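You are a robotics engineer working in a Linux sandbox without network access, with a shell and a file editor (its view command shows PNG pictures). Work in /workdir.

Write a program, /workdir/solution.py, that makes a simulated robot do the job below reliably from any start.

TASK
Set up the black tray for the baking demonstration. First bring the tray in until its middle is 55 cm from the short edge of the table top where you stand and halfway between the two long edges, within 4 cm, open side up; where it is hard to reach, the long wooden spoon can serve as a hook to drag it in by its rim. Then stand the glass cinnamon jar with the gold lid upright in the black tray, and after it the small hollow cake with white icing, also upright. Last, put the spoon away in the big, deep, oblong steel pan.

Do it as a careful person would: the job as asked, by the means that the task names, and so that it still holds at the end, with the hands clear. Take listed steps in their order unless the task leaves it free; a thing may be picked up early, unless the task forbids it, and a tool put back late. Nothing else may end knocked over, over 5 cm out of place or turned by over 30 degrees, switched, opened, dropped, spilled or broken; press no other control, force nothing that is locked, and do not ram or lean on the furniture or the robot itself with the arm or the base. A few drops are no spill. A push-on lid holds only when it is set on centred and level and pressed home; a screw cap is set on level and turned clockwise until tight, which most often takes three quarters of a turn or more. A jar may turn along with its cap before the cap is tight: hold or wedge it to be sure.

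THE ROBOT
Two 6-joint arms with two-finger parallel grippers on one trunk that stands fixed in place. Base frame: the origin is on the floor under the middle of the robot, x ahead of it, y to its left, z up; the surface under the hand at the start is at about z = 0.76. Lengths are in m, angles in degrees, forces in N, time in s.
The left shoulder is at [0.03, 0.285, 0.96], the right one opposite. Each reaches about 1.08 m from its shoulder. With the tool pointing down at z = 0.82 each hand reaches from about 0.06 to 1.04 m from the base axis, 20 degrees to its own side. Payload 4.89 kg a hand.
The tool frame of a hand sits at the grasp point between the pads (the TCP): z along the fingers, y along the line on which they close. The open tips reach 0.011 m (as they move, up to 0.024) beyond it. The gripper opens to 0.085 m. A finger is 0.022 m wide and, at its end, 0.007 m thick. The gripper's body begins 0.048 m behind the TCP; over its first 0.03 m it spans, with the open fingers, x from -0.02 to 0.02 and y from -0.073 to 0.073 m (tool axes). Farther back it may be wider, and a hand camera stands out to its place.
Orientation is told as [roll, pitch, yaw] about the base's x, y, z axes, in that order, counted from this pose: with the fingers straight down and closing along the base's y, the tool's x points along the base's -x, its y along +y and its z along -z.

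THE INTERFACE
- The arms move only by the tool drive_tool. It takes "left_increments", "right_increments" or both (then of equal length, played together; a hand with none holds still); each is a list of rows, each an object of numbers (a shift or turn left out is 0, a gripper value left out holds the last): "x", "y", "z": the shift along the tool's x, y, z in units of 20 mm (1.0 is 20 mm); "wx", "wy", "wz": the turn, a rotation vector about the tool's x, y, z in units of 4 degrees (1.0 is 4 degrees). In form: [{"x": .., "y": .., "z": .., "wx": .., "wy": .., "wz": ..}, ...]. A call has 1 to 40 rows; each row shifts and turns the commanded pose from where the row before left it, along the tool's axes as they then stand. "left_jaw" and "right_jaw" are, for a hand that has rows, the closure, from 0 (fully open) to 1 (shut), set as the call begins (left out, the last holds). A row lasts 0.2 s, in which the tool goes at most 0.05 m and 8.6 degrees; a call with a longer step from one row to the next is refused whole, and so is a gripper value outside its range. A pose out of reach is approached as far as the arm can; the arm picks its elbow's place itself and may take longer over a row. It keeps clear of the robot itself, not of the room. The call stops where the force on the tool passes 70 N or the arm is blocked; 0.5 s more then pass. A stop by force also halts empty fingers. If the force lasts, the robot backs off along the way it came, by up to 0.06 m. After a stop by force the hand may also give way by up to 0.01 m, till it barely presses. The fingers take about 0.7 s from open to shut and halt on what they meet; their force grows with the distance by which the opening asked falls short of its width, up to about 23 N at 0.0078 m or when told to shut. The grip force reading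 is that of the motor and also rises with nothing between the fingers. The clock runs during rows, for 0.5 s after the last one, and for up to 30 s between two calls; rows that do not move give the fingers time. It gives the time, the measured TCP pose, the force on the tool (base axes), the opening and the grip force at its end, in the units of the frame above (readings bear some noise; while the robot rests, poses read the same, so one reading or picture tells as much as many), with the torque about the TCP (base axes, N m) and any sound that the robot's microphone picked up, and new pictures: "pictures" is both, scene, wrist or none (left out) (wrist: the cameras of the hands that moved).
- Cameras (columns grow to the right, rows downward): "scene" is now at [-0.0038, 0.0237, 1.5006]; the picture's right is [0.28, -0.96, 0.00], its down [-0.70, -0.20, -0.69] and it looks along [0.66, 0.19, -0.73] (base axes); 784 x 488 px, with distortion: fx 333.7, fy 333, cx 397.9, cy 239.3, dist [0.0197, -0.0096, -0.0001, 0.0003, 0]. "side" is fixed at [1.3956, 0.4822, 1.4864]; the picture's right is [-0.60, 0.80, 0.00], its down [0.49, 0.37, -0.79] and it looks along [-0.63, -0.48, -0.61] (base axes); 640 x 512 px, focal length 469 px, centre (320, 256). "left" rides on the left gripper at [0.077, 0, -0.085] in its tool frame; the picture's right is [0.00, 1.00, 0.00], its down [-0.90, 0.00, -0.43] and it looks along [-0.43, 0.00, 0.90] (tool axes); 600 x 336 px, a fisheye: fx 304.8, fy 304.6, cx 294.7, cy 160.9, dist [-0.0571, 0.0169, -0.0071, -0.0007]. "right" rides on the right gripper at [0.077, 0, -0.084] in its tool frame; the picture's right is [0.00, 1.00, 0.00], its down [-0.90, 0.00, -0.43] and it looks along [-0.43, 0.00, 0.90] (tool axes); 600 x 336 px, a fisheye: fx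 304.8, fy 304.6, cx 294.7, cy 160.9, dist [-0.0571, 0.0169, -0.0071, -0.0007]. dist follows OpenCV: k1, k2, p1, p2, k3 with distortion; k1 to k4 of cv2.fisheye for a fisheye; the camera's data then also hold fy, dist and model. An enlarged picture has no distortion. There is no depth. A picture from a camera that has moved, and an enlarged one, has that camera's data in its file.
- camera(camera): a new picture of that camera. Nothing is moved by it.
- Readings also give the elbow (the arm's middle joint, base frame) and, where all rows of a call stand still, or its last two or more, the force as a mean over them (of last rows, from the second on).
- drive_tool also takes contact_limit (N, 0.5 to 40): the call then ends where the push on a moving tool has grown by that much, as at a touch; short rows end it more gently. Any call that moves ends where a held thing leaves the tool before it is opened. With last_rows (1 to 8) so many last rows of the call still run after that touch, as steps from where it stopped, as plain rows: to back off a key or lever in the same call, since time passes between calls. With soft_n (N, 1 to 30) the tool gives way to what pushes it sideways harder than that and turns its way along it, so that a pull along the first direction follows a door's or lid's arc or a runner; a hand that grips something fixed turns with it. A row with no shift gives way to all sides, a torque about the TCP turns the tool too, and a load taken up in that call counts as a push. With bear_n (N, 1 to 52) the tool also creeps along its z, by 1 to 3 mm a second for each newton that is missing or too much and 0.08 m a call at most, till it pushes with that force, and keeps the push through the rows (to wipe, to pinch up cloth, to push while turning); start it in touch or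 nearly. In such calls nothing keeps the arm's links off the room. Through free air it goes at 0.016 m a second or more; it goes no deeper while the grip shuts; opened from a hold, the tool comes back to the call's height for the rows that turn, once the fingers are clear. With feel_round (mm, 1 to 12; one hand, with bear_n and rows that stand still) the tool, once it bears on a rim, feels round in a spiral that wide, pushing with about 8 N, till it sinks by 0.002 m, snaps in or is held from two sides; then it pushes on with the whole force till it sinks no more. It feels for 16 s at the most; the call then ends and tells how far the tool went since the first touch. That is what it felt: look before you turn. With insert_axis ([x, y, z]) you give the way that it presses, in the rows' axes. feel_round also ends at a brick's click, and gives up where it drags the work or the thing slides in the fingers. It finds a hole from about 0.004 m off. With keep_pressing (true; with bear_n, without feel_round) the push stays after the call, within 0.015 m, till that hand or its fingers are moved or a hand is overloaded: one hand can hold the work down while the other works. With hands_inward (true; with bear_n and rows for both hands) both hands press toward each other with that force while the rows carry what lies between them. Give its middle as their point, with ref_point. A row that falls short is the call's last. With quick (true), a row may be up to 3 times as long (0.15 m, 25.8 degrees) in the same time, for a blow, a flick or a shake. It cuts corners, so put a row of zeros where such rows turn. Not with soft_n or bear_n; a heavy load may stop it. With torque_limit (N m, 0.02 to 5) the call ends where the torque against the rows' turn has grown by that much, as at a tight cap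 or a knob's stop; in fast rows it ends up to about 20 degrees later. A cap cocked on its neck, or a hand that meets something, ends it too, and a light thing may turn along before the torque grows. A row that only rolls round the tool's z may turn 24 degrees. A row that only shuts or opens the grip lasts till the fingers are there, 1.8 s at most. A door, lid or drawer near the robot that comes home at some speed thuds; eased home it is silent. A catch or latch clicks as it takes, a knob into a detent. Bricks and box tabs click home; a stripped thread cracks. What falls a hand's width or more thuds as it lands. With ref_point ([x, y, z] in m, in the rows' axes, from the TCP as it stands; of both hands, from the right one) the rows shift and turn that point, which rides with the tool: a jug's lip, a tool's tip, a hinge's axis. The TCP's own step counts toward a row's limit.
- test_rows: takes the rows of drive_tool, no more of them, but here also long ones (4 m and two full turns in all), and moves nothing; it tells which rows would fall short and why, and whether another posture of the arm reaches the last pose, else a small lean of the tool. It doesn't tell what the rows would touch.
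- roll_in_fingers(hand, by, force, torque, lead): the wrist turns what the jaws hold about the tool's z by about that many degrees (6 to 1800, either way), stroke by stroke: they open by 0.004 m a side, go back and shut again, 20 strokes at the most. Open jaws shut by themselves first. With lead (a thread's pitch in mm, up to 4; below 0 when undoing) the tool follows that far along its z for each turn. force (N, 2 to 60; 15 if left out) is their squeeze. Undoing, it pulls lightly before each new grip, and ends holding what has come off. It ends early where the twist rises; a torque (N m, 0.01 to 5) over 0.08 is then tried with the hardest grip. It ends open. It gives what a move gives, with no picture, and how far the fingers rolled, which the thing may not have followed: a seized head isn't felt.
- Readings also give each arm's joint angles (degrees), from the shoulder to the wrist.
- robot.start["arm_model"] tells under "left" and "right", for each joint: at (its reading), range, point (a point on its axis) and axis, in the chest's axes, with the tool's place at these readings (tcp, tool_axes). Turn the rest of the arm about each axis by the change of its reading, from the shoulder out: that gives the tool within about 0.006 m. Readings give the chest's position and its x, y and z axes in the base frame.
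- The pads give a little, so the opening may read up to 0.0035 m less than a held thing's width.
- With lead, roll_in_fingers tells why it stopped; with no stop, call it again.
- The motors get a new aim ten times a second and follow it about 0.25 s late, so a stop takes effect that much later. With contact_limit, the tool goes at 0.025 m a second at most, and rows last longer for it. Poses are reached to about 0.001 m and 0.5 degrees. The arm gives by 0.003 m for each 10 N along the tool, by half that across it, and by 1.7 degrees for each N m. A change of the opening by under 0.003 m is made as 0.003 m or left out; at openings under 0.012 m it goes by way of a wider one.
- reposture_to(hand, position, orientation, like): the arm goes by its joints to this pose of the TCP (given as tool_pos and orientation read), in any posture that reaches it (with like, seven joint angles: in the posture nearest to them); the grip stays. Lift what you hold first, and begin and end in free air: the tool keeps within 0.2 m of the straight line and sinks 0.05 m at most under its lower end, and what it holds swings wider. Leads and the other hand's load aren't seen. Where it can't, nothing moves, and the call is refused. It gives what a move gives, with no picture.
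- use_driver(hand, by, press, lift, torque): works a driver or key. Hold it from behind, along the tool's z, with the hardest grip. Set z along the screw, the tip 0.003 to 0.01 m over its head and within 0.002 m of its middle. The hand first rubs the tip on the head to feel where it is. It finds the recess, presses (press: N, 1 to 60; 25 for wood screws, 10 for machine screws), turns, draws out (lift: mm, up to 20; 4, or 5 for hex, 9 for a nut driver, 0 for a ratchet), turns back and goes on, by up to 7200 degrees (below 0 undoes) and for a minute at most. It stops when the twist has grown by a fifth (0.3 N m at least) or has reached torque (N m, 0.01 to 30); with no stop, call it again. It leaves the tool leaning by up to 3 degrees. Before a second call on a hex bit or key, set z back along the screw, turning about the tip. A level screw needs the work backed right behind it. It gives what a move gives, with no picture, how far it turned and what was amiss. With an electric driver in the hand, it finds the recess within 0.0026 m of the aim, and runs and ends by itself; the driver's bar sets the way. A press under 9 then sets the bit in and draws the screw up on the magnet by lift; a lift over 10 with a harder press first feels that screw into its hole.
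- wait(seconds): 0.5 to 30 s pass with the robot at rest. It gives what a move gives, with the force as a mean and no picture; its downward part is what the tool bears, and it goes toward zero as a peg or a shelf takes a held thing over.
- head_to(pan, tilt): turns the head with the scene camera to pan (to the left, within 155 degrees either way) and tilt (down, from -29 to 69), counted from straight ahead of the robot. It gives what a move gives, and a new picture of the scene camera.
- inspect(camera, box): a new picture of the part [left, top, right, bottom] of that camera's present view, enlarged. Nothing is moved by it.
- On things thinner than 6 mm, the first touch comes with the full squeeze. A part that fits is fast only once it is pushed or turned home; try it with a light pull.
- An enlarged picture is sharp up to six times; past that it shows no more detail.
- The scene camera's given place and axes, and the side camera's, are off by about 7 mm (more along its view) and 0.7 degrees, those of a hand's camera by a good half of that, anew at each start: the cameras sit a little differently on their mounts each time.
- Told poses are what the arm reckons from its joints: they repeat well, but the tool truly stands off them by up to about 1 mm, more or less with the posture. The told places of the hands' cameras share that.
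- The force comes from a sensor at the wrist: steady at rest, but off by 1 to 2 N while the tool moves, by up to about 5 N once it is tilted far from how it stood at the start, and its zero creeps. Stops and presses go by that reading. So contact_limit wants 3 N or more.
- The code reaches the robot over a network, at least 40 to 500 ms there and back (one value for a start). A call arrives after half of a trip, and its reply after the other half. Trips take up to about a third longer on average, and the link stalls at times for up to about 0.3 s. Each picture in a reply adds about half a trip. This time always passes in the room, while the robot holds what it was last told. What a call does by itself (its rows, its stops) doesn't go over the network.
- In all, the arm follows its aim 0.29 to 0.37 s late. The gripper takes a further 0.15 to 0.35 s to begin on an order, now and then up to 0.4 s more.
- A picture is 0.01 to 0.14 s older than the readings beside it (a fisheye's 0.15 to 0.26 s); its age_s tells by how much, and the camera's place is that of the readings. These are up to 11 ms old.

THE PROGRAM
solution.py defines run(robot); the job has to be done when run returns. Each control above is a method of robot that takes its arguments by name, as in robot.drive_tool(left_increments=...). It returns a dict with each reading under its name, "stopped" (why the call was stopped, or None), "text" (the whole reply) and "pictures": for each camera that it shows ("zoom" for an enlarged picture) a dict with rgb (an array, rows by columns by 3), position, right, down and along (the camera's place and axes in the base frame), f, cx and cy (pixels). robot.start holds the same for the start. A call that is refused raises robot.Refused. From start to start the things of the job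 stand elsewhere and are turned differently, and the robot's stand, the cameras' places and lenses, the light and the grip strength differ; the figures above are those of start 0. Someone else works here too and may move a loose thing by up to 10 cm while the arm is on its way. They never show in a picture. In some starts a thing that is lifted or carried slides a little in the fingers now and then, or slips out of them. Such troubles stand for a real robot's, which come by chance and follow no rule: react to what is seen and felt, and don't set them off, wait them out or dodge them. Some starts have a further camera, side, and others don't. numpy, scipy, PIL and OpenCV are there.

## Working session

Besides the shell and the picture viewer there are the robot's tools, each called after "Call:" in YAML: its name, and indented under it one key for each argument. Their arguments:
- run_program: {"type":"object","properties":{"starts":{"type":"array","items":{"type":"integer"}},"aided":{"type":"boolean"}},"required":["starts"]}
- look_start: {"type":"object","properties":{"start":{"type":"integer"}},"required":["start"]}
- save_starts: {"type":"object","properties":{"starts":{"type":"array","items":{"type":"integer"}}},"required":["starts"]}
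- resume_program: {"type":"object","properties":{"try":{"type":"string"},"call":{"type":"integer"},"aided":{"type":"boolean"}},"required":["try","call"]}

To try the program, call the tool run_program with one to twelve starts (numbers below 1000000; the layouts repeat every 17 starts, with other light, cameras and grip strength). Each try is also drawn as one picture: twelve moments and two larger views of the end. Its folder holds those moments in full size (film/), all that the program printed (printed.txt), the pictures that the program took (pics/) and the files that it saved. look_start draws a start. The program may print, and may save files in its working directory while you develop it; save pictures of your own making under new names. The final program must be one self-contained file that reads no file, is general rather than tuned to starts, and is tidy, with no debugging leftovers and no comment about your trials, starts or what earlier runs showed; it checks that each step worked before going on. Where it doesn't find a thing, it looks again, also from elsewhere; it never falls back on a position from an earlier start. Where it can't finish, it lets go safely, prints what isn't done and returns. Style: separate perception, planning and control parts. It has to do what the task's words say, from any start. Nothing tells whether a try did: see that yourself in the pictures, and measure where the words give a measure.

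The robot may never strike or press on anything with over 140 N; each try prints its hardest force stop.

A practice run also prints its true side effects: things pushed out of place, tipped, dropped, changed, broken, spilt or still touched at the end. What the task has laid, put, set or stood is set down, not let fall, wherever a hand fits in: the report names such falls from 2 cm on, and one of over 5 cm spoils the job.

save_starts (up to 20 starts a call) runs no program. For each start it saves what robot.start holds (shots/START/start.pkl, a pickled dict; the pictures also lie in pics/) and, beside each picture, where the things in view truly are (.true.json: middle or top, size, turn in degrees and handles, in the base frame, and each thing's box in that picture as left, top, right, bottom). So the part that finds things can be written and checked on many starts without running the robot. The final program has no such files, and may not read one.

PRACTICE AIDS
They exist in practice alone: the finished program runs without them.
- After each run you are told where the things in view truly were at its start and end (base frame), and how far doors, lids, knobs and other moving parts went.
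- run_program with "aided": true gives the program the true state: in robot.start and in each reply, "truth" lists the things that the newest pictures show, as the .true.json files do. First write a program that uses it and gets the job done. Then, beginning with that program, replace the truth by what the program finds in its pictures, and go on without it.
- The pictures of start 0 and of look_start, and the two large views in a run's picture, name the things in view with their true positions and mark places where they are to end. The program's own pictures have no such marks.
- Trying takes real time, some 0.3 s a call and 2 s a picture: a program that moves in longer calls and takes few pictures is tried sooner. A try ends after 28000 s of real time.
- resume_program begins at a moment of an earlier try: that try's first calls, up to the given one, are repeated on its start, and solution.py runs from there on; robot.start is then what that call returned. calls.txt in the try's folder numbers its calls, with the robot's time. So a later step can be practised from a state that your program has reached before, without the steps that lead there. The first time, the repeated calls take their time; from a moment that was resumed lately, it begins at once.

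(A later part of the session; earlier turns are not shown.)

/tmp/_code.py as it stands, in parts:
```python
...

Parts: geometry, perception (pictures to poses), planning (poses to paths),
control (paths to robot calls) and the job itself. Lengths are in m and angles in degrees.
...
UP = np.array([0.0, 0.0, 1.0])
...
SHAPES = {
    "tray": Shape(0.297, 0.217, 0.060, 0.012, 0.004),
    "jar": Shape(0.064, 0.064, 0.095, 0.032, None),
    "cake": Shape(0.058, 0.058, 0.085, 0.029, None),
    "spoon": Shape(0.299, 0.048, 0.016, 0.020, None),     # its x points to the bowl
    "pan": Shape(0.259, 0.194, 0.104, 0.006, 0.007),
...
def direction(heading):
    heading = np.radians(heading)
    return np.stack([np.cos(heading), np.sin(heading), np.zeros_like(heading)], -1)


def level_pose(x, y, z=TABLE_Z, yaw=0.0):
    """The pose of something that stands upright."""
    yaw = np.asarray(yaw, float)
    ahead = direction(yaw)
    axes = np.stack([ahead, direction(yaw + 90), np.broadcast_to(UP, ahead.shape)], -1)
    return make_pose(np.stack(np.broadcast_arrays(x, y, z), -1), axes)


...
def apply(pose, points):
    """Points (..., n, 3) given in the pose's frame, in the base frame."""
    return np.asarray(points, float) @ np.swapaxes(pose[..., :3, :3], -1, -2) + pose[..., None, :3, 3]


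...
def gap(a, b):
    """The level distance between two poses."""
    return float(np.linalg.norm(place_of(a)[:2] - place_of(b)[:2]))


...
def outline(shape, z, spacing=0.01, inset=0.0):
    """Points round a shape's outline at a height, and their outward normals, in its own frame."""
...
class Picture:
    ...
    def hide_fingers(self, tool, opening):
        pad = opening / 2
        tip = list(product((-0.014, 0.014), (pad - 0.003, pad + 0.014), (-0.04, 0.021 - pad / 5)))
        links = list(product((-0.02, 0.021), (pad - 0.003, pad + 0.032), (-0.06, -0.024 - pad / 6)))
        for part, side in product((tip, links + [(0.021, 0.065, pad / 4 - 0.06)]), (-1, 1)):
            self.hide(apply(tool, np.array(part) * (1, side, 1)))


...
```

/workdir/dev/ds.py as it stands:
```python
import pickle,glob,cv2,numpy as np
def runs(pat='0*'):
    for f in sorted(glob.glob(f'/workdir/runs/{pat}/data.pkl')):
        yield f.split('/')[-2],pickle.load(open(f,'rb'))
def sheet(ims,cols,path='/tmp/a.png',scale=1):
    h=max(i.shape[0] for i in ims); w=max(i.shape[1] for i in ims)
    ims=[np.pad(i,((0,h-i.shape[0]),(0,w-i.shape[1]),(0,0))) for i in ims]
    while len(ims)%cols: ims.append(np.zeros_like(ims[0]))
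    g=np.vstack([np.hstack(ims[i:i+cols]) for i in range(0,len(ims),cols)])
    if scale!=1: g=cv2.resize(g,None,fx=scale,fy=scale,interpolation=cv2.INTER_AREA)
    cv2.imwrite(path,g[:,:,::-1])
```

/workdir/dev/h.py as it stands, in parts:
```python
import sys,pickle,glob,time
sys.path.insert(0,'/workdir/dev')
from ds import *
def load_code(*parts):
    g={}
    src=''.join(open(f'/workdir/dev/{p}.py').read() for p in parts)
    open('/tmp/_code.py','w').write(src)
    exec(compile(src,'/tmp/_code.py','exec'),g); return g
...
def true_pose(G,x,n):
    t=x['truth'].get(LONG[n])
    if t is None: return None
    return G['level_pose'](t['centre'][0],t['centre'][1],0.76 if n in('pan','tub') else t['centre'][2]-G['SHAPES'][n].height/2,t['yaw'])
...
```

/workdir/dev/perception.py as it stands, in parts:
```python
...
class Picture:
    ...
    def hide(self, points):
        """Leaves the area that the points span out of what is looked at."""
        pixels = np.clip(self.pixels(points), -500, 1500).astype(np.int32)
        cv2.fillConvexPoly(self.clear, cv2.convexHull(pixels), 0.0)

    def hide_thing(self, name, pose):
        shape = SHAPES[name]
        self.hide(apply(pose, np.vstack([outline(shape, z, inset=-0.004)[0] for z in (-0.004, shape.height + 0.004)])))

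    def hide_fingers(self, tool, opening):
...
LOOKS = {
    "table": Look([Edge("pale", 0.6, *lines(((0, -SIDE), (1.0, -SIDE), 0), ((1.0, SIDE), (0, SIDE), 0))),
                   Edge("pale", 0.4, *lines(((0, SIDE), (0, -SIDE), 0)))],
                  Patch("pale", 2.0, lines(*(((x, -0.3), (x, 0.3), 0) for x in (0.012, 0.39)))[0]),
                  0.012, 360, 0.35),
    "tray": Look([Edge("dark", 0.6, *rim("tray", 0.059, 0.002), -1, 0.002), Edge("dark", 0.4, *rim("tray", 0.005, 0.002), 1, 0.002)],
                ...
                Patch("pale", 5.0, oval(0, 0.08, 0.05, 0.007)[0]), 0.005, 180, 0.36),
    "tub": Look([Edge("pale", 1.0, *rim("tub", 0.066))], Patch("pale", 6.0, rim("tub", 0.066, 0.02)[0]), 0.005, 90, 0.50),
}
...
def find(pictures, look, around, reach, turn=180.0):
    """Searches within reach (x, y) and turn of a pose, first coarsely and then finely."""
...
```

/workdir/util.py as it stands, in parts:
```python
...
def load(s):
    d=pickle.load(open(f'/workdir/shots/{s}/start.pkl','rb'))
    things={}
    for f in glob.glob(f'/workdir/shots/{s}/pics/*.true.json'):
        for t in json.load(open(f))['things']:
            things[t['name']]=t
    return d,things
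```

```bash
cd /workdir && for s in 47 50 48; do echo == $s; grep -n -m1 "PRINT Trouble" -B8 runs/011_start$s/log.txt | cut -c1-200; done; grep -h "truth" runs/011_start47/log.txt runs/011_start50/log.txt | cut -c1-150 | head -30
```

```text
== 47
72-FIND jar #50 reach 0.12 at [ 0.6238 -0.1263  0.76  ] yaw -1.0 moved 0 score 0.78 share 1.00 err -0,-0 yaw 0 cpu 0.0
73-      truth sealed cinnamon jar [0.624, -0.126, 0.807] -> [0.635, -0.065, 0.807] yaw 169.0 174.0 tilt 0
74-  [51] drive_tool {left: 3} t=145.6 p=[0.6233, -0.1265, 0.8821] w=0.0852 g=0.0 F=[0.0, 0.3, 0.5]
75-      truth sealed cinnamon jar [0.635, -0.065, 0.807] -> [0.639, -0.042, 0.808] yaw 174.0 176.0 tilt 0
76-  [52] drive_tool {left: 1, pictures: wrist} t=146.8 p=[0.6233, -0.1265, 0.882] w=0.0852 g=0.0 F=[-0.1, 0.8, 0.5]
77-FIND jar #52 reach 0.12 at [ 0.6393 -0.0419  0.76  ] yaw -1.0 moved 86 score 0.72 share 1.00 err 0,0 yaw 0 cpu 0.0
78-FIND jar #52 reach 0.0 at [ 0.6187 -0.1245  0.76  ] yaw -1.0 moved 5 score -0.97 share 1.00 err -20,-83 yaw 0 cpu 0.0
79-  [53] drive_tool {left: 3} t=148.7 p=[0.6234, -0.1265, 0.9267] w=0.0852 g=0.1 F=[0.3, 0.3, -0.2]
80:PRINT Trouble: the jar isn't where it was. Looking again.
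== 50
69-FIND jar #48 reach 0.17 at [ 0.5963 -0.2745  0.76  ] yaw 0.4 moved 0 score 0.82 share 1.00 err 0,0 yaw 0 cpu 0.0
70-      truth sealed cinnamon jar [0.596, -0.275, 0.807] -> [0.586, -0.222, 0.808] yaw 29.0 22.0 tilt 0
71-  [49] drive_tool {left: 18, left_jaw: 0.0} t=121.9 p=[0.5961, -0.2742, 0.9274] w=0.0851 g=0.1 F=[0.3, 0.1, -0.4]
72-      truth sealed cinnamon jar [0.586, -0.222, 0.808] -> [0.58, -0.185, 0.808] yaw 22.0 22.0 tilt 0
73-  [50] drive_tool {left: 1, pictures: wrist} t=122.9 p=[0.5961, -0.2741, 0.9275] w=0.0851 g=0.1 F=[0.4, 0.1, -0.4]
74-FIND jar #50 reach 0.12 at [ 0.5797 -0.185   0.76  ] yaw 0.4 moved 91 score 0.77 share 0.84 err -0,0 yaw 0 cpu 0.0
75-FIND jar #50 reach 0.0 at [ 0.5948 -0.2798  0.76  ] yaw 0.4 moved 6 score -0.85 share 1.00 err 15,-95 yaw 0 cpu 0.0
76-  [51] drive_tool {left: 2} t=124.1 p=[0.596, -0.2741, 0.9275] w=0.0851 g=0.0 F=[0.3, -0.2, 0.0]
77:PRINT Trouble: the jar isn't where it was. Looking again.
== 48
72-  [49] drive_tool {right: 1, pictures: wrist} t=128.3 p=[0.9281, -0.2645, 0.9007] w=0.0439 g=0.1 F=[0.4, 0.7, -0.8]
73-FIND tray #49 reach 0.12 at [ 1.0331 -0.2383  0.76  ] yaw -86.8 moved 21 score 0.47 share 0.51 err -4,23 yaw 0 cpu 0.4
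74-FIND tray #49 reach 0.0 at [ 1.0343 -0.2605  0.76  ] yaw -88.3 moved 2 score 0.45 share 0.53 err -3,1 yaw -1 cpu 0.3
75-  [50] drive_tool {right: 3} t=130.7 p=[0.9286, -0.2634, 0.8545] w=0.0439 g=0.0 F=[0.2, 0.9, -0.9]
76-  [51] drive_tool {right: 1, pictures: wrist} t=131.8 p=[0.9287, -0.2634, 0.8547] w=0.0439 g=0.0 F=[0.0, 0.7, -0.6]
77-FIND tray #51 reach 0.12 at [ 1.0393 -0.3107  0.76  ] yaw -82.2 moved 52 score 0.15 share 0.66 err 2,-50 yaw 5 cpu 0.4
78-FIND tray #51 reach 0.0 at [ 1.0431 -0.2682  0.76  ] yaw -87.4 moved 12 score 0.40 share 0.44 err 6,-7 yaw -0 cpu 0.3
79-  [52] drive_tool {right: 3} t=134.2 p=[0.9291, -0.2645, 0.8995] w=0.0439 g=0.0 F=[0.5, 1.0, -0.9]
80:PRINT Trouble: the tray isn't where it was. Looking again.
      truth black tray [0.87, 0.178, 0.791] -> [0.792, 0.101, 0.792] yaw -86.0 -86.0 tilt 0
      truth sealed cinnamon jar [0.624, -0.126, 0.807] -> [0.635, -0.065, 0.807] yaw 169.0 174.0 tilt 0
      truth sealed cinnamon jar [0.635, -0.065, 0.807] -> [0.639, -0.042, 0.808] yaw 174.0 176.0 tilt 0
      truth sealed cinnamon jar [0.639, -0.042, 0.808] -> [0.638, -0.041, 0.892] yaw 176.0 176.0 tilt 0
      truth sealed cinnamon jar [0.638, -0.041, 0.892] -> [0.787, 0.159, 0.893] yaw 176.0 -150.0 tilt 0
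      truth sealed cinnamon jar [0.787, 0.16, 0.893] -> [0.785, 0.16, 0.827] yaw -149.0 -150.0 tilt 0
      truth sealed cinnamon jar [0.785, 0.16, 0.827] -> [0.786, 0.159, 0.813] yaw -150.0 -150.0 tilt 0
      truth mini iced cake [0.832, -0.192, 0.803] -> [0.831, -0.193, 0.845] yaw 155.0 154.0 tilt 0
      truth mini iced cake [0.831, -0.193, 0.845] -> [0.831, -0.193, 0.887] yaw 154.0 154.0 tilt 0
      truth mini iced cake [0.831, -0.193, 0.887] -> [0.794, 0.04, 0.886] yaw 154.0 174.0 tilt 0
      truth mini iced cake [0.795, 0.04, 0.887] -> [0.795, 0.04, 0.821] yaw 174.0 174.0 tilt 0
      truth mini iced cake [0.795, 0.04, 0.821] -> [0.795, 0.041, 0.808] yaw 174.0 174.0 tilt 0
      truth wooden spoon [0.577, 0.25, 0.768] -> [0.576, 0.251, 0.892] yaw -90.0 -90.0 tilt 5
      truth wooden spoon [0.576, 0.251, 0.892] -> [0.402, -0.025, 0.895] yaw -90.0 -126.0 tilt 6
      truth wooden spoon [0.402, -0.025, 0.895] -> [0.4, -0.029, 0.895] yaw -126.0 -126.0 tilt 6
      truth wooden spoon [0.4, -0.029, 0.895] -> [0.4, -0.029, 0.789] yaw -126.0 -125.0 tilt 7
      truth wooden spoon [0.4, -0.029, 0.789] -> [0.4, -0.029, 0.776] yaw -125.0 -126.0 tilt 7
      truth black tray [0.988, 0.09, 0.791] -> [0.792, 0.001, 0.791] yaw 93.0 93.0 tilt 0
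      truth sealed cinnamon jar [0.596, -0.275, 0.807] -> [0.586, -0.222, 0.808] yaw 29.0 22.0 tilt 0
      truth sealed cinnamon jar [0.586, -0.222, 0.808] -> [0.58, -0.185, 0.808] yaw 22.0 22.0 tilt 0
      truth sealed cinnamon jar [0.58, -0.185, 0.808] -> [0.58, -0.184, 0.892] yaw 23.0 23.0 tilt 0
      truth sealed cinnamon jar [0.58, -0.184, 0.892] -> [0.786, 0.061, 0.892] yaw 23.0 41.0 tilt 0
      truth sealed cinnamon jar [0.787, 0.059, 0.891] -> [0.787, 0.059, 0.827] yaw 40.0 40.0 tilt 0
      truth sealed cinnamon jar [0.787, 0.059, 0.827] -> [0.787, 0.059, 0.813] yaw 40.0 40.0 tilt 0
      truth mini iced cake [0.926, -0.227, 0.803] -> [0.927, -0.227, 0.886] yaw -37.0 -34.0 tilt 2
      truth mini iced cake [0.927, -0.227, 0.886] -> [0.793, -0.059, 0.886] yaw -34.0 -2.0 tilt 2
      truth mini iced cake [0.793, -0.059, 0.886] -> [0.792, -0.06, 0.821] yaw -1.0 -2.0 tilt 2
      truth mini iced cake [0.792, -0.06, 0.821] -> [0.792, -0.06, 0.808] yaw -2.0 -3.0 tilt 0
      truth wooden spoon [0.578, 0.15, 0.768] -> [0.578, 0.15, 0.893] yaw -90.0 -90.0 tilt 0
      truth wooden spoon [0.578, 0.15, 0.893] -> [0.398, -0.13, 0.893] yaw -90.0 -125.0 tilt 1
```

```bash
cd /workdir && grep "FIND" runs/011_start44/log.txt | head -24 | cut -c1-170; python - <<'E'
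import sys; sys.path.insert(0,'dev')
from ds import *
R='runs/011_start44/pics/'
ims=[cv2.imread(R+n+'.png')[:,:,::-1] for n in ['136_left','140_left','161_left']]+[cv2.imread('runs/011_start48/pics/051_right.png')[:,:,::-1]]
sheet(ims,2)
E
```

```text
FIND table #3 reach (0.3, 0.5) at [ 0.2541 -0.0126  0.76  ] yaw 0.8 moved 97 score 0.55 share 1.00 goalerr 7,-4 yaw 0.8 cpu 1.4
FIND tub #20 reach (0.55, 0.33) at [0.5011 0.258  0.76  ] yaw 6.8 moved 401 score 0.63 share 1.00 err 16,8 yaw 2 cpu 0.1
FIND tub #23 reach 0.17 at [0.4858 0.2496 0.76  ] yaw 4.7 moved 18 score 0.49 share 1.00 err 1,-0 yaw -0 cpu 0.1
FIND tub #25 reach 0.17 at [0.4862 0.2493 0.76  ] yaw 3.4 moved 0 score 0.47 share 1.00 err 1,-1 yaw -2 cpu 0.2
FIND tub #27 reach 0.17 at [0.4858 0.2493 0.76  ] yaw 3.1 moved 0 score 0.42 share 1.00 err 1,-1 yaw -2 cpu 0.2
FIND pan #27 reach (0.55, 0.33) at [ 0.426  -0.1393  0.76  ] yaw 91.4 moved 401 score 0.40 share 1.00 err 26,-9 yaw 1 cpu 0.5
FIND pan #29 reach 0.17 at [ 0.4    -0.1305  0.76  ] yaw 89.9 moved 27 score 0.40 share 0.95 err -0,-1 yaw -0 cpu 0.7
FIND spoon #29 reach (0.55, 0.33) at [0.5976 0.1516 0.76  ] yaw -88.5 moved 259 score 0.44 share 1.00 err 20,2 yaw 2 cpu 1.7
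FIND spoon #31 reach 0.17 at [0.5782 0.1509 0.76  ] yaw -90.1 moved 19 score 0.65 share 0.96 err 0,1 yaw -0 cpu 0.9
FIND jar #31 reach (0.55, 0.33) at [0.5345 0.0417 0.76  ] yaw 0.8 moved 274 score 0.33 share 1.00 err -266,279 yaw -0 cpu 0.0
FIND jar #33 reach 0.17 at [0.571 0.042 0.76 ] yaw 0.8 moved 37 score 0.19 share 1.00 err -229,279 yaw -0 cpu 0.0
FIND jar #35 reach (0.55, 0.33) at [0.5347 0.0334 0.76  ] yaw 0.8 moved 272 score 0.32 share 1.00 err -265,270 yaw -0 cpu 0.0
FIND jar #37 reach 0.17 at [0.5706 0.0399 0.76  ] yaw 0.8 moved 36 score 0.19 share 1.00 err -229,277 yaw -0 cpu 0.0
FIND jar #39 reach 0.17 at [ 0.2754 -0.1731  0.767 ] yaw 0.8 moved 131 score 0.12 share 1.00 err -525,64 yaw -0 cpu 0.0
FIND jar #41 reach 0.17 at [0.2785 0.3021 0.76  ] yaw 0.8 moved 196 score 0.16 share 1.00 err -521,539 yaw -0 cpu 0.0
FIND jar #44 reach 0.17 at [ 0.7994 -0.2368  0.76  ] yaw 0.8 moved 142 score 0.75 share 1.00 err -1,0 yaw -0 cpu 0.0
FIND jar #46 reach 0.17 at [ 0.8009 -0.2371  0.76  ] yaw 0.8 moved 1 score 0.75 share 1.00 err 1,-0 yaw -0 cpu 0.0
FIND cake #46 reach (0.55, 0.33) at [ 1.1286 -0.2894  0.76  ] yaw 0.8 moved 432 score 0.61 share 1.00 err 61,-1 yaw -0 cpu 0.1
FIND cake #48 reach 0.17 at [ 1.0689 -0.2892  0.76  ] yaw 0.8 moved 60 score 0.73 share 1.00 err 1,-1 yaw -0 cpu 0.0
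FIND cake #50 reach 0.17 at [ 1.0686 -0.2891  0.76  ] yaw 0.8 moved 0 score 0.71 share 1.00 err 1,-1 yaw -0 cpu 0.0
FIND table #50 reach 0.04 at [0.2415 0.0004 0.76  ] yaw -0.1 moved 18 score 0.73 share 0.80 goalerr -5,-1 yaw -0.1 cpu 1.8
FIND tray #50 reach (0.55, 0.33) at [1.0322 0.0239 0.76  ] yaw 12.4 moved 242 score 0.37 share 1.00 err 36,4 yaw 1 cpu 0.3
FIND tray #52 reach 0.17 at [0.9948 0.02   0.76  ] yaw 11.2 moved 38 score 0.70 share 0.86 err -1,-0 yaw 0 cpu 0.3
FIND tray #54 reach 0.12 at [1.0041 0.0187 0.76  ] yaw 11.2 moved 9 score 0.51 share 0.63 err 8,-1 yaw 0 cpu 0.2[ WARN:0@0.009] global loadsave.cpp:275 findDecoder imread_('runs/011_start44/pics/136_left.png'): can't open/read file: check file path/integrity
Traceback (most recent call last):
  File "<stdin>", line 4, in <module>
TypeError: 'NoneType' object is not subscriptable
```

View /tmp/a.png

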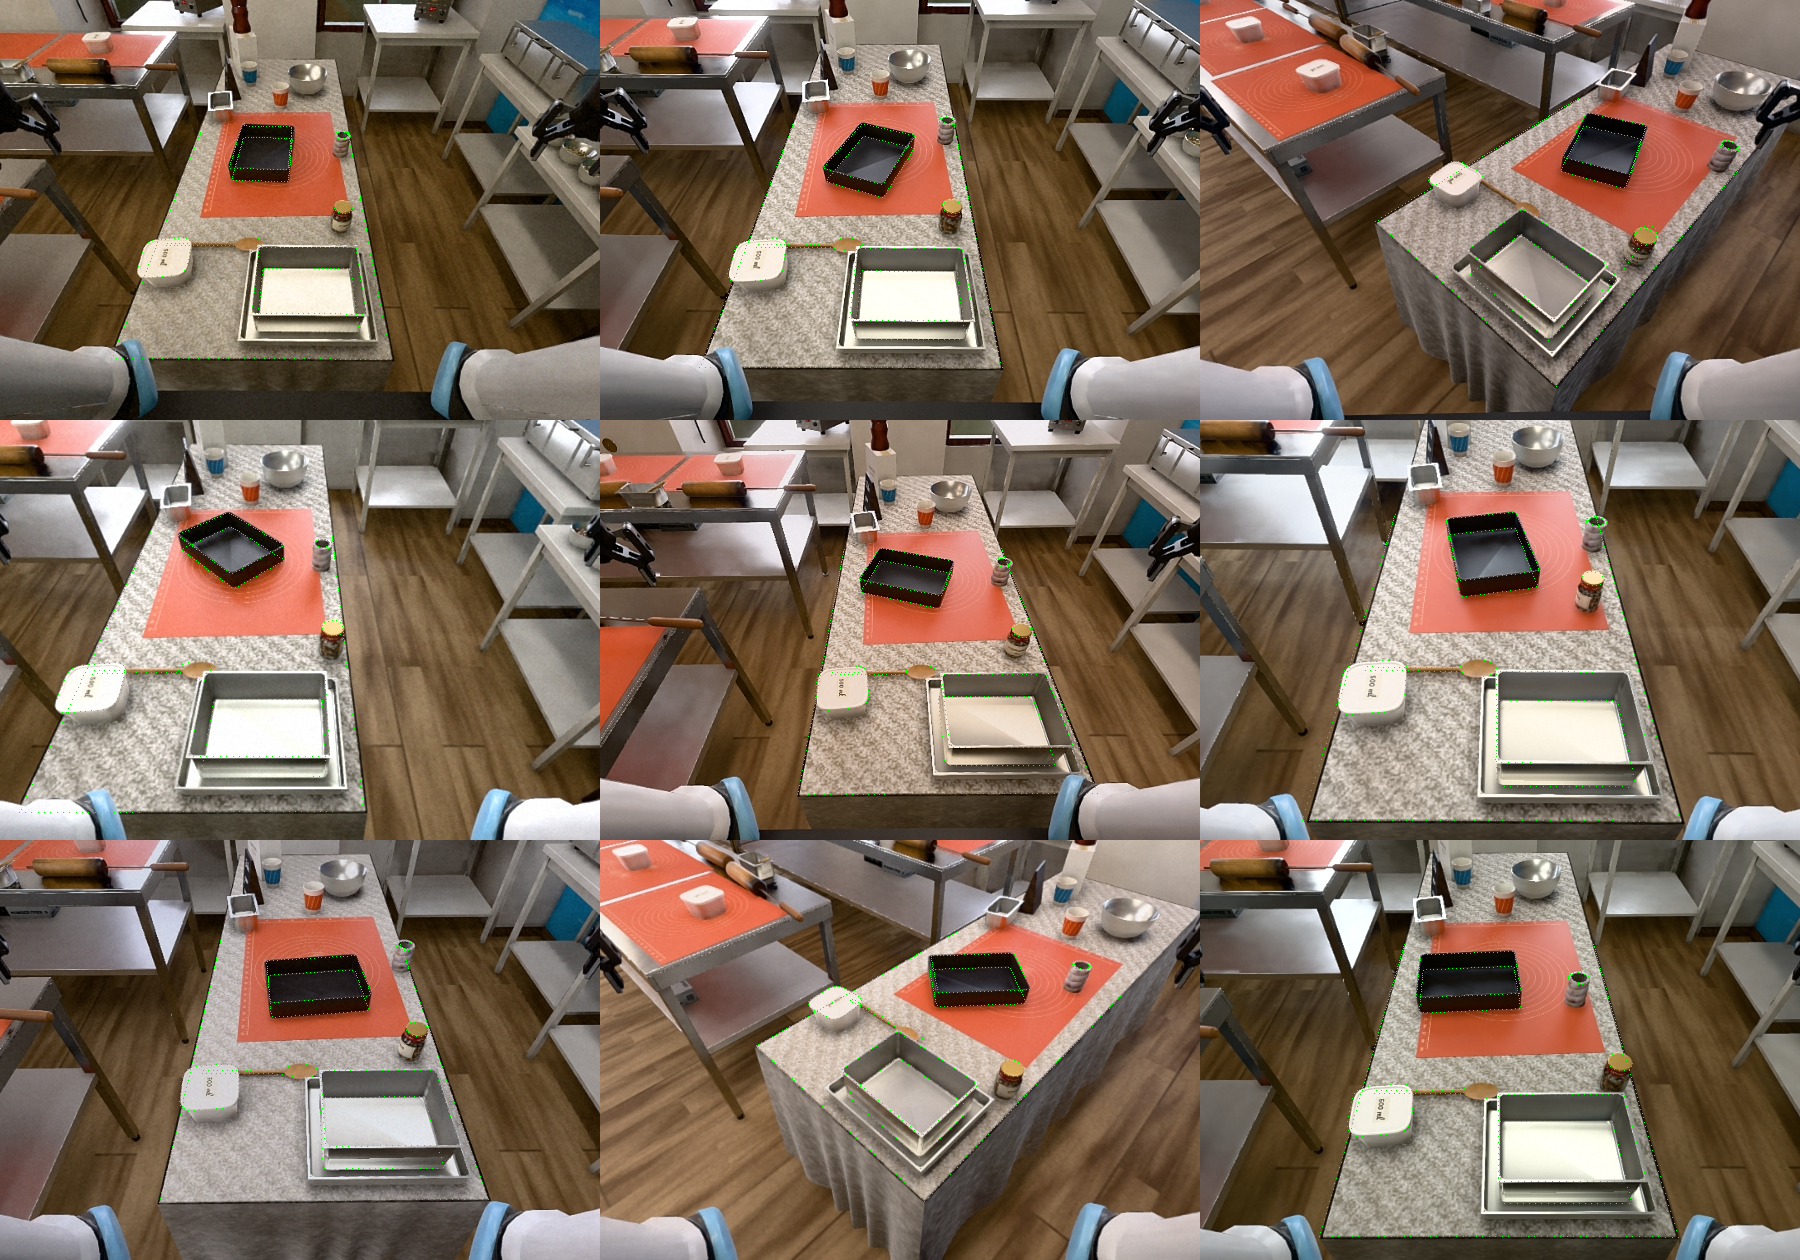

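```bash
cd /workdir && ls runs/011_start44/pics | grep png | tr '\n' ' '; ls runs/011_start44 ; ls runs/011_start43/pics | grep png | tr '\n' ' '; python - <<'E'
import sys; sys.path.insert(0,'dev')
from ds import *
R='runs/011_start44/pics/'
ims=[cv2.imread(R+n+'.png')[:,:,::-1] for n in ['003_scene','023_left','029_left']]+[cv2.imread('runs/011_start48/pics/051_right.png')[:,:,::-1]]
sheet(ims,2)
E
```

```text
000_left.png 000_right.png 000_scene.png 000_side.png 003_scene.png 006_left.png 008_left.png 011_left.png 013_left.png 017_right.png 020_right.png 022_right.png 025_right.png 029_left.png 031_left.png 034_left.png 037_left.png 040_left.png 042_left.png 045_scene.png 047_left.png 050_left.png 052_left.png 056_right.png 059_right.png 061_right.png 064_right.png 067_right.png 069_right.png 072_right.png 081_right.png 084_right.png 086_right.png 089_right.png 095_right.png 104_right.png 106_right.png 108_right.png 111_right.png 113_right.png 122_right.png 130_right.png 133_right.png 135_right.png 139_left.png 141_left.png 143_left.png 145_left.png 158_left.png 160_left.png 162_left.png 164_left.png 167_left.png 169_left.png 171_left.png 176_left.png 178_left.png 180_left.png 182_left.png 184_left.png 187_left.png 189_left.png 194_left.png 205_left.png 207_left.png 209_left.png 211_left.png 213_left.png 216_left.png 218_left.png 222_left.png 224_left.png 226_left.png 229_left.png 231_left.png 233_left.png 235_left.png 239_left.png 242_left.png 244_left.png 246_left.png 248_left.png 250_left.png 252_left.png 257_left.png 259_left.png 261_left.png 263_left.png 265_left.png 267_left.png 270_left.png 274_left.png 276_left.png 278_left.png 280_left.png 283_left.png 285_left.png 287_left.png 291_left.png 293_left.png 295_left.png 297_left.png 300_left.png 302_left.png 304_left.png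 309_left.png 319_left.png 321_left.png 323_left.png 325_left.png 328_left.png 330_left.png 332_left.png 336_left.png 338_left.png 340_left.png 342_left.png 344_left.png 347_left.png 349_left.png 353_left.png 355_left.png 357_left.png 359_left.png 361_left.png calls.txt
film
film.png
log.txt
pics
printed.txt
shots.pkl
solution.py
000_left.png 000_right.png 000_scene.png 000_side.png 003_scene.png 006_left.png 008_left.png 011_left.png 014_left.png 019_right.png 021_right.png 024_right.png 027_right.png 031_left.png 034_left.png 037_left.png 041_right.png 044_right.png 047_right.png 050_right.png 052_right.png 061_right.png 064_right.png 068_left.png 071_left.png 077_left.png 086_left.png 089_left.png 091_left.png 093_left.png 096_scene.png 098_left.png 102_right.png 105_right.png 107_right.png 116_right.png 125_right.png 127_right.png 129_right.png 133_left.png 135_left.png 138_left.png 140_left.png 146_left.png 154_left.png 156_left.png 158_left.png 160_left.png 162_left.png [ WARN:0@0.020] global loadsave.cpp:275 findDecoder imread_('runs/011_start44/pics/023_left.png'): can't open/read file: check file path/integrity
Traceback (most recent call last):
  File "<stdin>", line 4, in <module>
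TypeError: 'NoneType' object is not subscriptable
```

View /tmp/a.png

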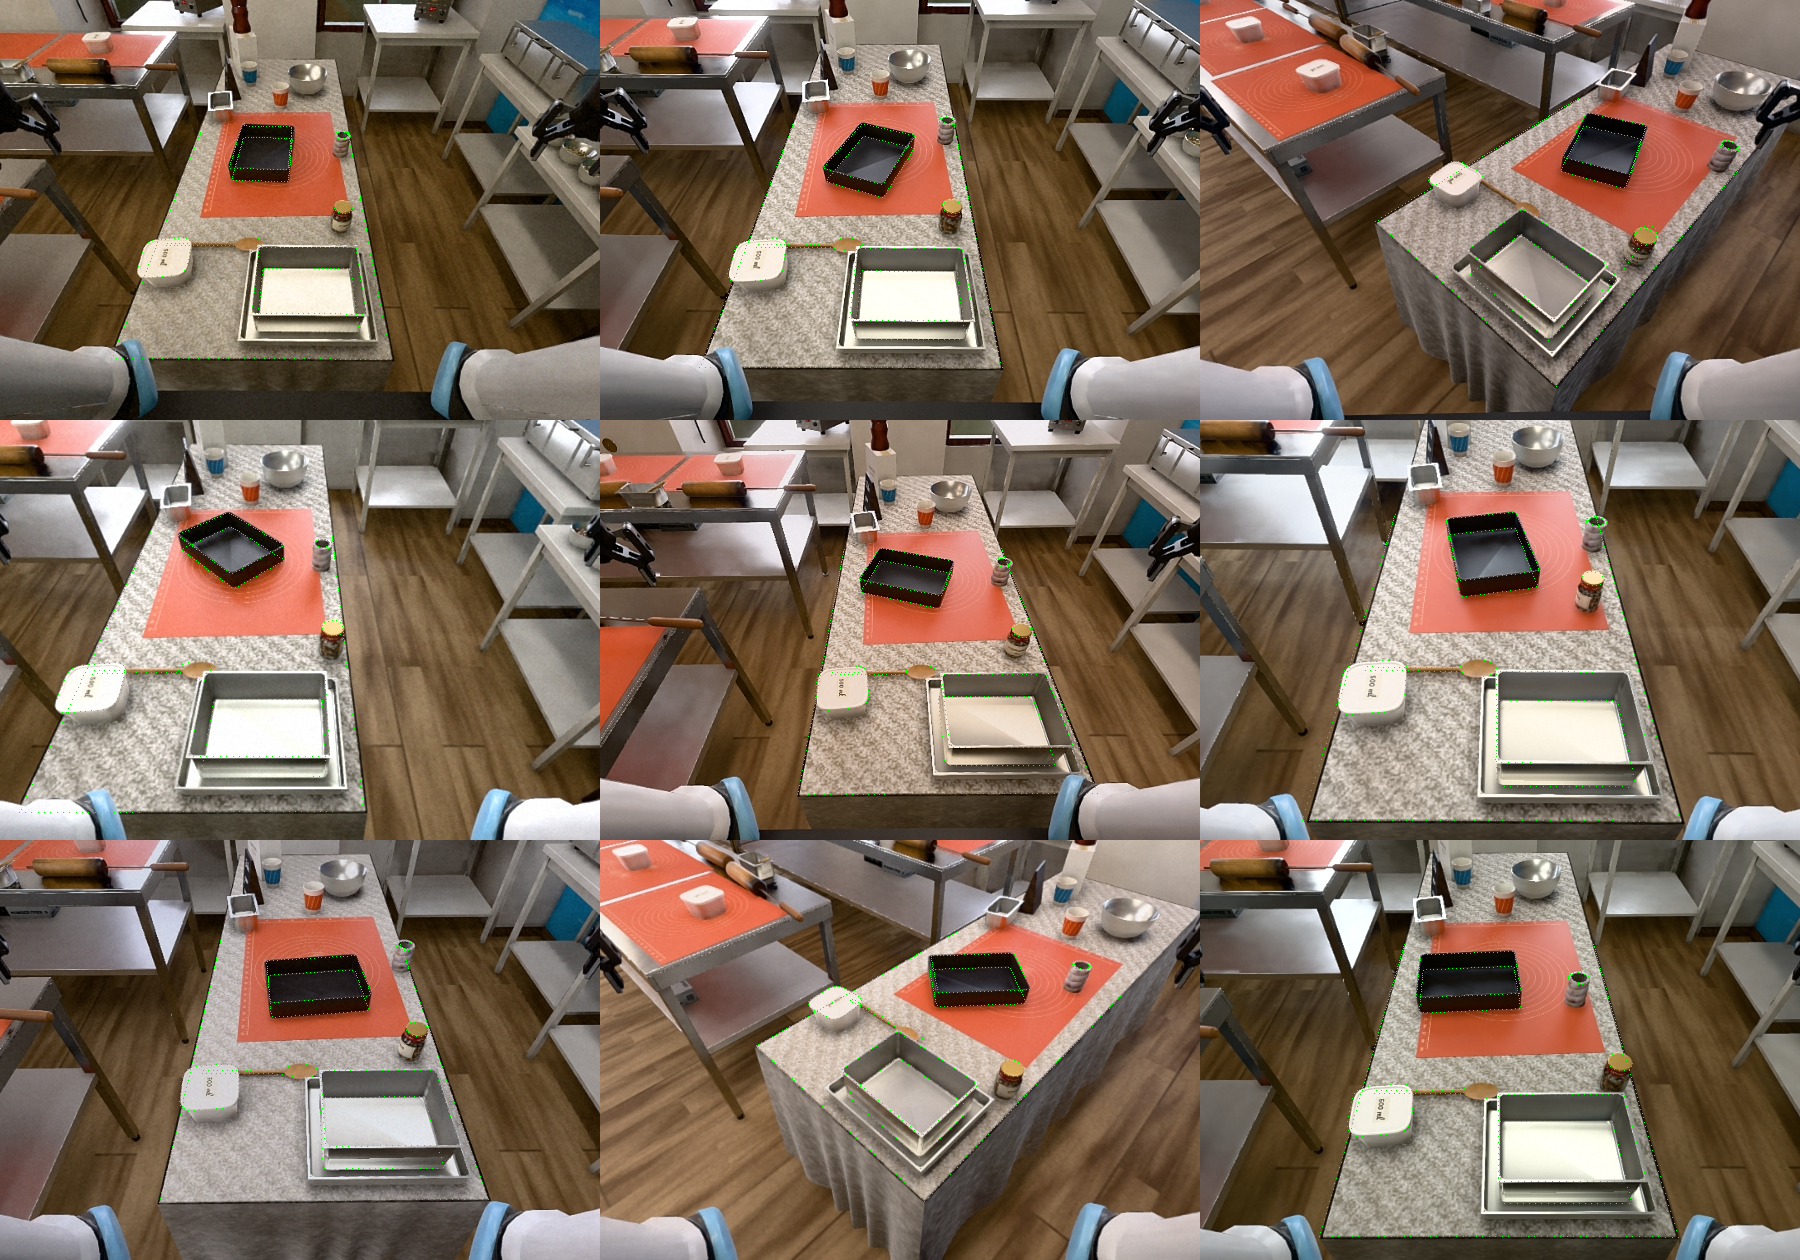

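```bash
cd /workdir && cat >> dev/h.py <<'E'

def shots(G,pat,sel=lambda x:True):
    """pictures of traced runs: yields (name, x, Picture)"""
    for f in sorted(glob.glob(f'/workdir/runs/{pat}/shots.pkl')):
        D=os.path.dirname(f); S=pickle.load(open(f,'rb'))
        files=[p for p in sorted(glob.glob(D+'/pics/*.png'),key=lambda p:int(os.path.basename(p).split('_')[0])) if not os.path.basename(p).startswith('000')]
        first={}
        for x in S[::-1]: first.update(x['truth'])
        for x,p in zip(S,files):
            assert x['cam'] in os.path.basename(p),(p,x['call'])
            x['truth']={**first,**x['truth']}; x['file']=p
            if sel(x):
                x['pic']['rgb']=cv2.imread(p)[:,:,::-1].copy()
                P=G['Picture'](x['pic'],x['mount'])
                if x['cam']!='scene': P.hide_fingers(x['tool'],x['opening'])
                yield f"{D.split('start')[-1]}#{x['call']}",x,P
E
cat > /tmp/v.py <<'E'
import sys; sys.path.insert(0,'/workdir/dev')
from h import *
G=load_code('base','perception','planning'); globals().update(G)
ims=[]
for a in sys.argv[2:]:
    run,calls=a.split(':'); calls=[int(c) for c in calls.split(',')]
    for n,x,P in shots(G,run,lambda x:x['call'] in calls):
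        im=x['pic']['rgb'].copy(); cv2.putText(im,n,(5,20),0,0.6,(0,255,0),1); ims.append(im)
sheet(ims,int(sys.argv[1])); print(len(ims))
E
rm /tmp/a.png; python /tmp/v.py 2 011_start44:3,23,29,140,161 011_start48:51
```

```text
6
```

View /tmp/a.png

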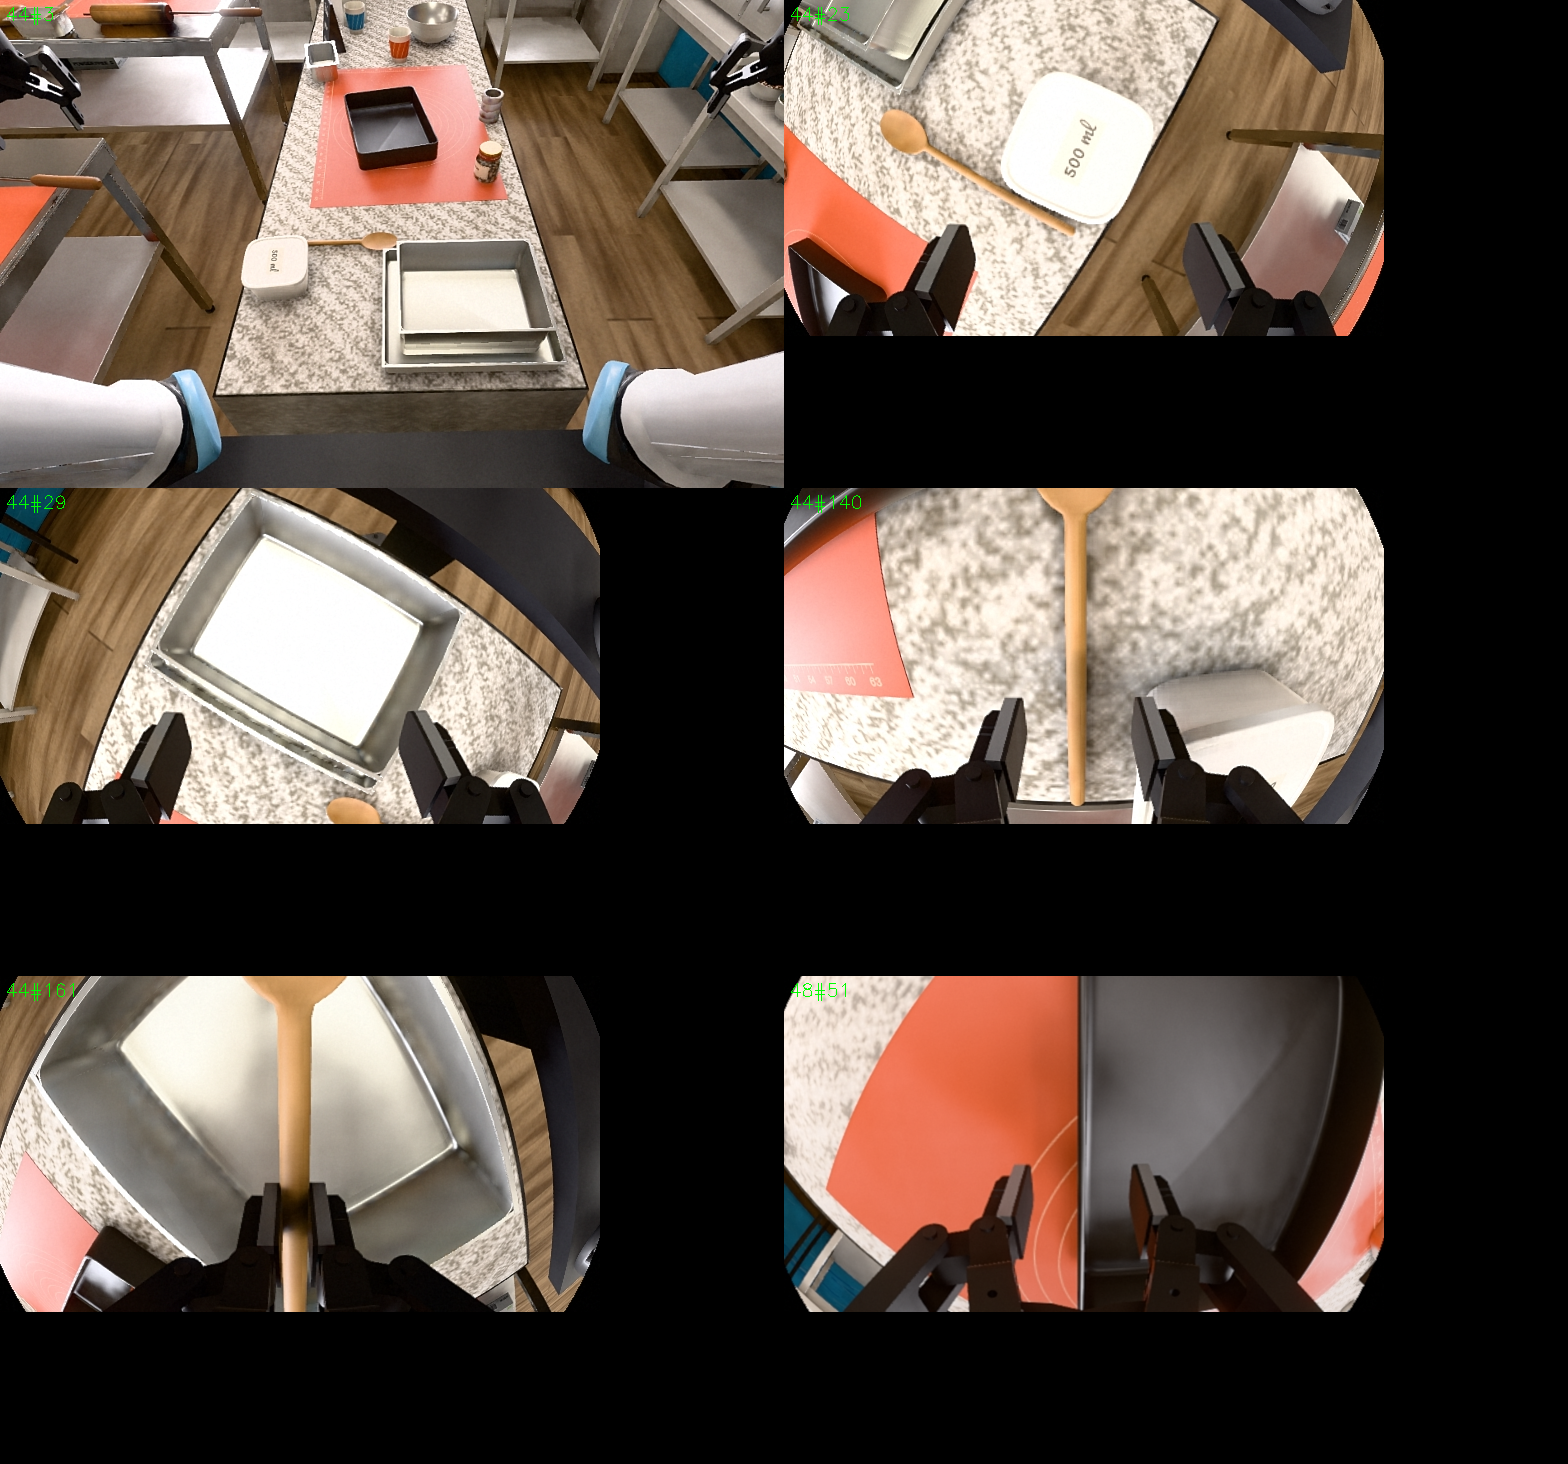

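```bash
cd /workdir && python - <<'E'
p='/workdir/dev/perception.py'; s=open(p).read()
s=s.replace('''        shape = SHAPES[name]
        self.hide(apply(pose, np.vstack([outline(shape, z, inset=-0.004)[0] for z in (-0.004, shape.height + 0.004)])))
''','''        parts = [edge[2:4] for edge in LOOKS[name].edges] if name == "spoon" else [outline(SHAPES[name], 0.0)]
        for points, normals in parts:
            foot = (points + 0.004 * normals) * (1, 1, 0)
            self.hide(apply(pose, np.vstack([foot - 0.004 * UP, foot + (SHAPES[name].height + 0.004) * UP])))
''')
s=s.replace("0.005, 90, 0.50)","0.005, 90, 0.35)")
open(p,'w').write(s)
E
cat > /tmp/t11.py <<'E'
import sys; sys.path.insert(0,'/workdir/dev')
from h import *
G=load_code('base','perception','planning'); globals().update(G)
from collections import defaultdict
R=defaultdict(list); rng=np.random.default_rng(1)
for n,x,P in shots(G,sys.argv[1],lambda x:x['tag'][0] in('reach','carry_over')):
    tool=x['tool']; T={k:true_pose(G,x,k) for k in SHAPES}
    if x['tag'][0]=='reach':
        k='tray' if x['tag'][1]=='bring_tray_in' else min(('jar','cake','spoon'),key=lambda k:gap(T[k],tool)); tag=k+(' pre' if tool[2,3]-T[k][2,3]>{'tray':.115,'spoon':.1}.get(k,.14) else ' near')
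    else:
        held=min(('jar','cake','spoon'),key=lambda k:gap(T[k],tool)); k='pan' if held=='spoon' else 'tray'; P.hide_thing(held,T[held]); tag=k+' over'
    look=LOOKS[k]
    for moved in (0,1):
        known=T[k]@level_pose(*(direction(rng.uniform(0,360))[:2]*rng.uniform(.03,.1) if moved else rng.normal(0,.001,2)),0,rng.normal(0,5) if moved else 0)
        a=find([P],look,known,0.12,15); b=find([P],look,known,0.0,0)
        R[tag,moved].append((gap(a.pose,known)*1000,a.score*max(a.share,.15)-b.score*max(b.share,.15),b.score/look.sure,b.share,gap(b.pose,T[k])*1000))
for k,v in sorted(R.items()):
    v=np.array(v); print(k,len(v),' | '.join(f"{n} %.2f %.2f %.2f"%tuple(np.percentile(v[:,i],[0,50,100])) for i,n in enumerate(['gap','gain','rel','share','err'])))
pickle.dump(dict(R),open('/tmp/R.pkl','wb'))
E
python /tmp/t11.py '011*'
```

```text
('cake near', 0) 8 gap 0.41 1.51 3.13 | gain -0.00 -0.00 0.00 | rel 1.25 1.46 1.60 | share 1.00 1.00 1.00 | err 0.13 1.51 2.95
('cake near', 1) 8 gap 52.02 71.46 98.05 | gain 0.54 0.66 1.30 | rel -2.00 -0.02 0.29 | share 0.19 1.00 1.00 | err 55.37 69.95 96.65
('cake pre', 0) 6 gap 0.91 1.70 2.34 | gain -0.00 0.00 0.00 | rel 1.31 1.51 1.55 | share 1.00 1.00 1.00 | err 0.33 1.93 2.32
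('cake pre', 1) 6 gap 40.28 58.64 89.60 | gain 0.51 0.80 1.58 | rel -2.24 -0.46 0.14 | share 0.54 1.00 1.00 | err 47.24 61.95 85.08
('jar near', 0) 9 gap 0.79 1.54 2.97 | gain -0.00 0.00 0.01 | rel 1.49 1.56 1.65 | share 1.00 1.00 1.00 | err 0.14 0.49 2.45
('jar near', 1) 9 gap 30.72 63.64 85.40 | gain 0.69 1.28 1.76 | rel -2.42 -1.79 0.02 | share 0.49 0.78 1.00 | err 28.05 64.48 88.17
('jar pre', 0) 10 gap 0.75 1.56 2.97 | gain -0.00 -0.00 0.00 | rel 1.41 1.65 1.72 | share 0.84 1.00 1.00 | err 0.21 0.59 2.44
('jar pre', 1) 10 gap 42.06 79.34 97.26 | gain 1.14 1.49 1.78 | rel -2.49 -2.09 -0.82 | share 0.58 0.95 1.00 | err 36.67 79.09 99.68
('pan over', 0) 8 gap 0.78 1.18 1.78 | gain -0.01 -0.00 0.00 | rel 1.43 1.67 1.74 | share 0.49 0.51 0.53 | err 0.10 0.74 1.57
('pan over', 1) 8 gap 39.81 61.09 87.36 | gain 0.14 0.29 0.46 | rel -0.86 0.16 0.78 | share 0.44 0.46 0.55 | err 42.05 54.44 83.79
('spoon near', 0) 17 gap 0.24 1.07 3.81 | gain -0.00 0.00 0.00 | rel 1.37 1.43 1.49 | share 0.64 0.64 0.75 | err 0.33 0.86 1.42
('spoon near', 1) 17 gap 34.38 71.71 99.43 | gain 0.22 0.46 1.38 | rel -4.18 0.04 0.85 | share 0.28 0.48 0.97 | err 34.42 64.99 99.99
('spoon pre', 0) 17 gap 0.32 1.55 2.95 | gain -0.00 0.00 0.00 | rel 1.36 1.42 1.48 | share 0.65 0.66 0.76 | err 0.11 0.63 1.31
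('spoon pre', 1) 17 gap 31.60 66.28 96.71 | gain 0.13 0.46 1.47 | rel -3.40 0.02 1.30 | share 0.38 0.50 1.00 | err 31.26 63.08 98.09
('tray near', 0) 20 gap 1.15 40.96 70.50 | gain -0.09 -0.05 0.01 | rel 0.92 1.07 1.45 | share 0.39 0.44 0.48 | err 2.73 7.32 8.20
('tray near', 1) 20 gap 25.97 77.30 106.41 | gain -0.14 0.21 0.40 | rel -1.71 -0.24 1.37 | share 0.32 0.40 0.56 | err 13.92 65.53 95.17
('tray over', 0) 15 gap 1.21 2.40 5.57 | gain -0.04 -0.00 0.00 | rel 1.51 1.76 1.86 | share 0.17 0.47 0.54 | err 0.31 1.49 3.99
('tray over', 1) 15 gap 33.39 56.44 97.99 | gain 0.01 0.29 0.69 | rel -1.76 0.08 1.71 | share 0.00 0.36 0.55 | err 16.70 49.71 110.67
('tray pre', 0) 20 gap 0.95 3.80 30.12 | gain -0.05 -0.01 0.04 | rel 1.06 1.22 1.49 | share 0.51 0.53 0.69 | err 1.05 3.32 7.51
('tray pre', 1) 20 gap 33.50 79.93 100.74 | gain 0.08 0.39 0.52 | rel -1.26 -0.56 0.58 | share 0.44 0.50 0.72 | err 21.74 72.83 107.49
```

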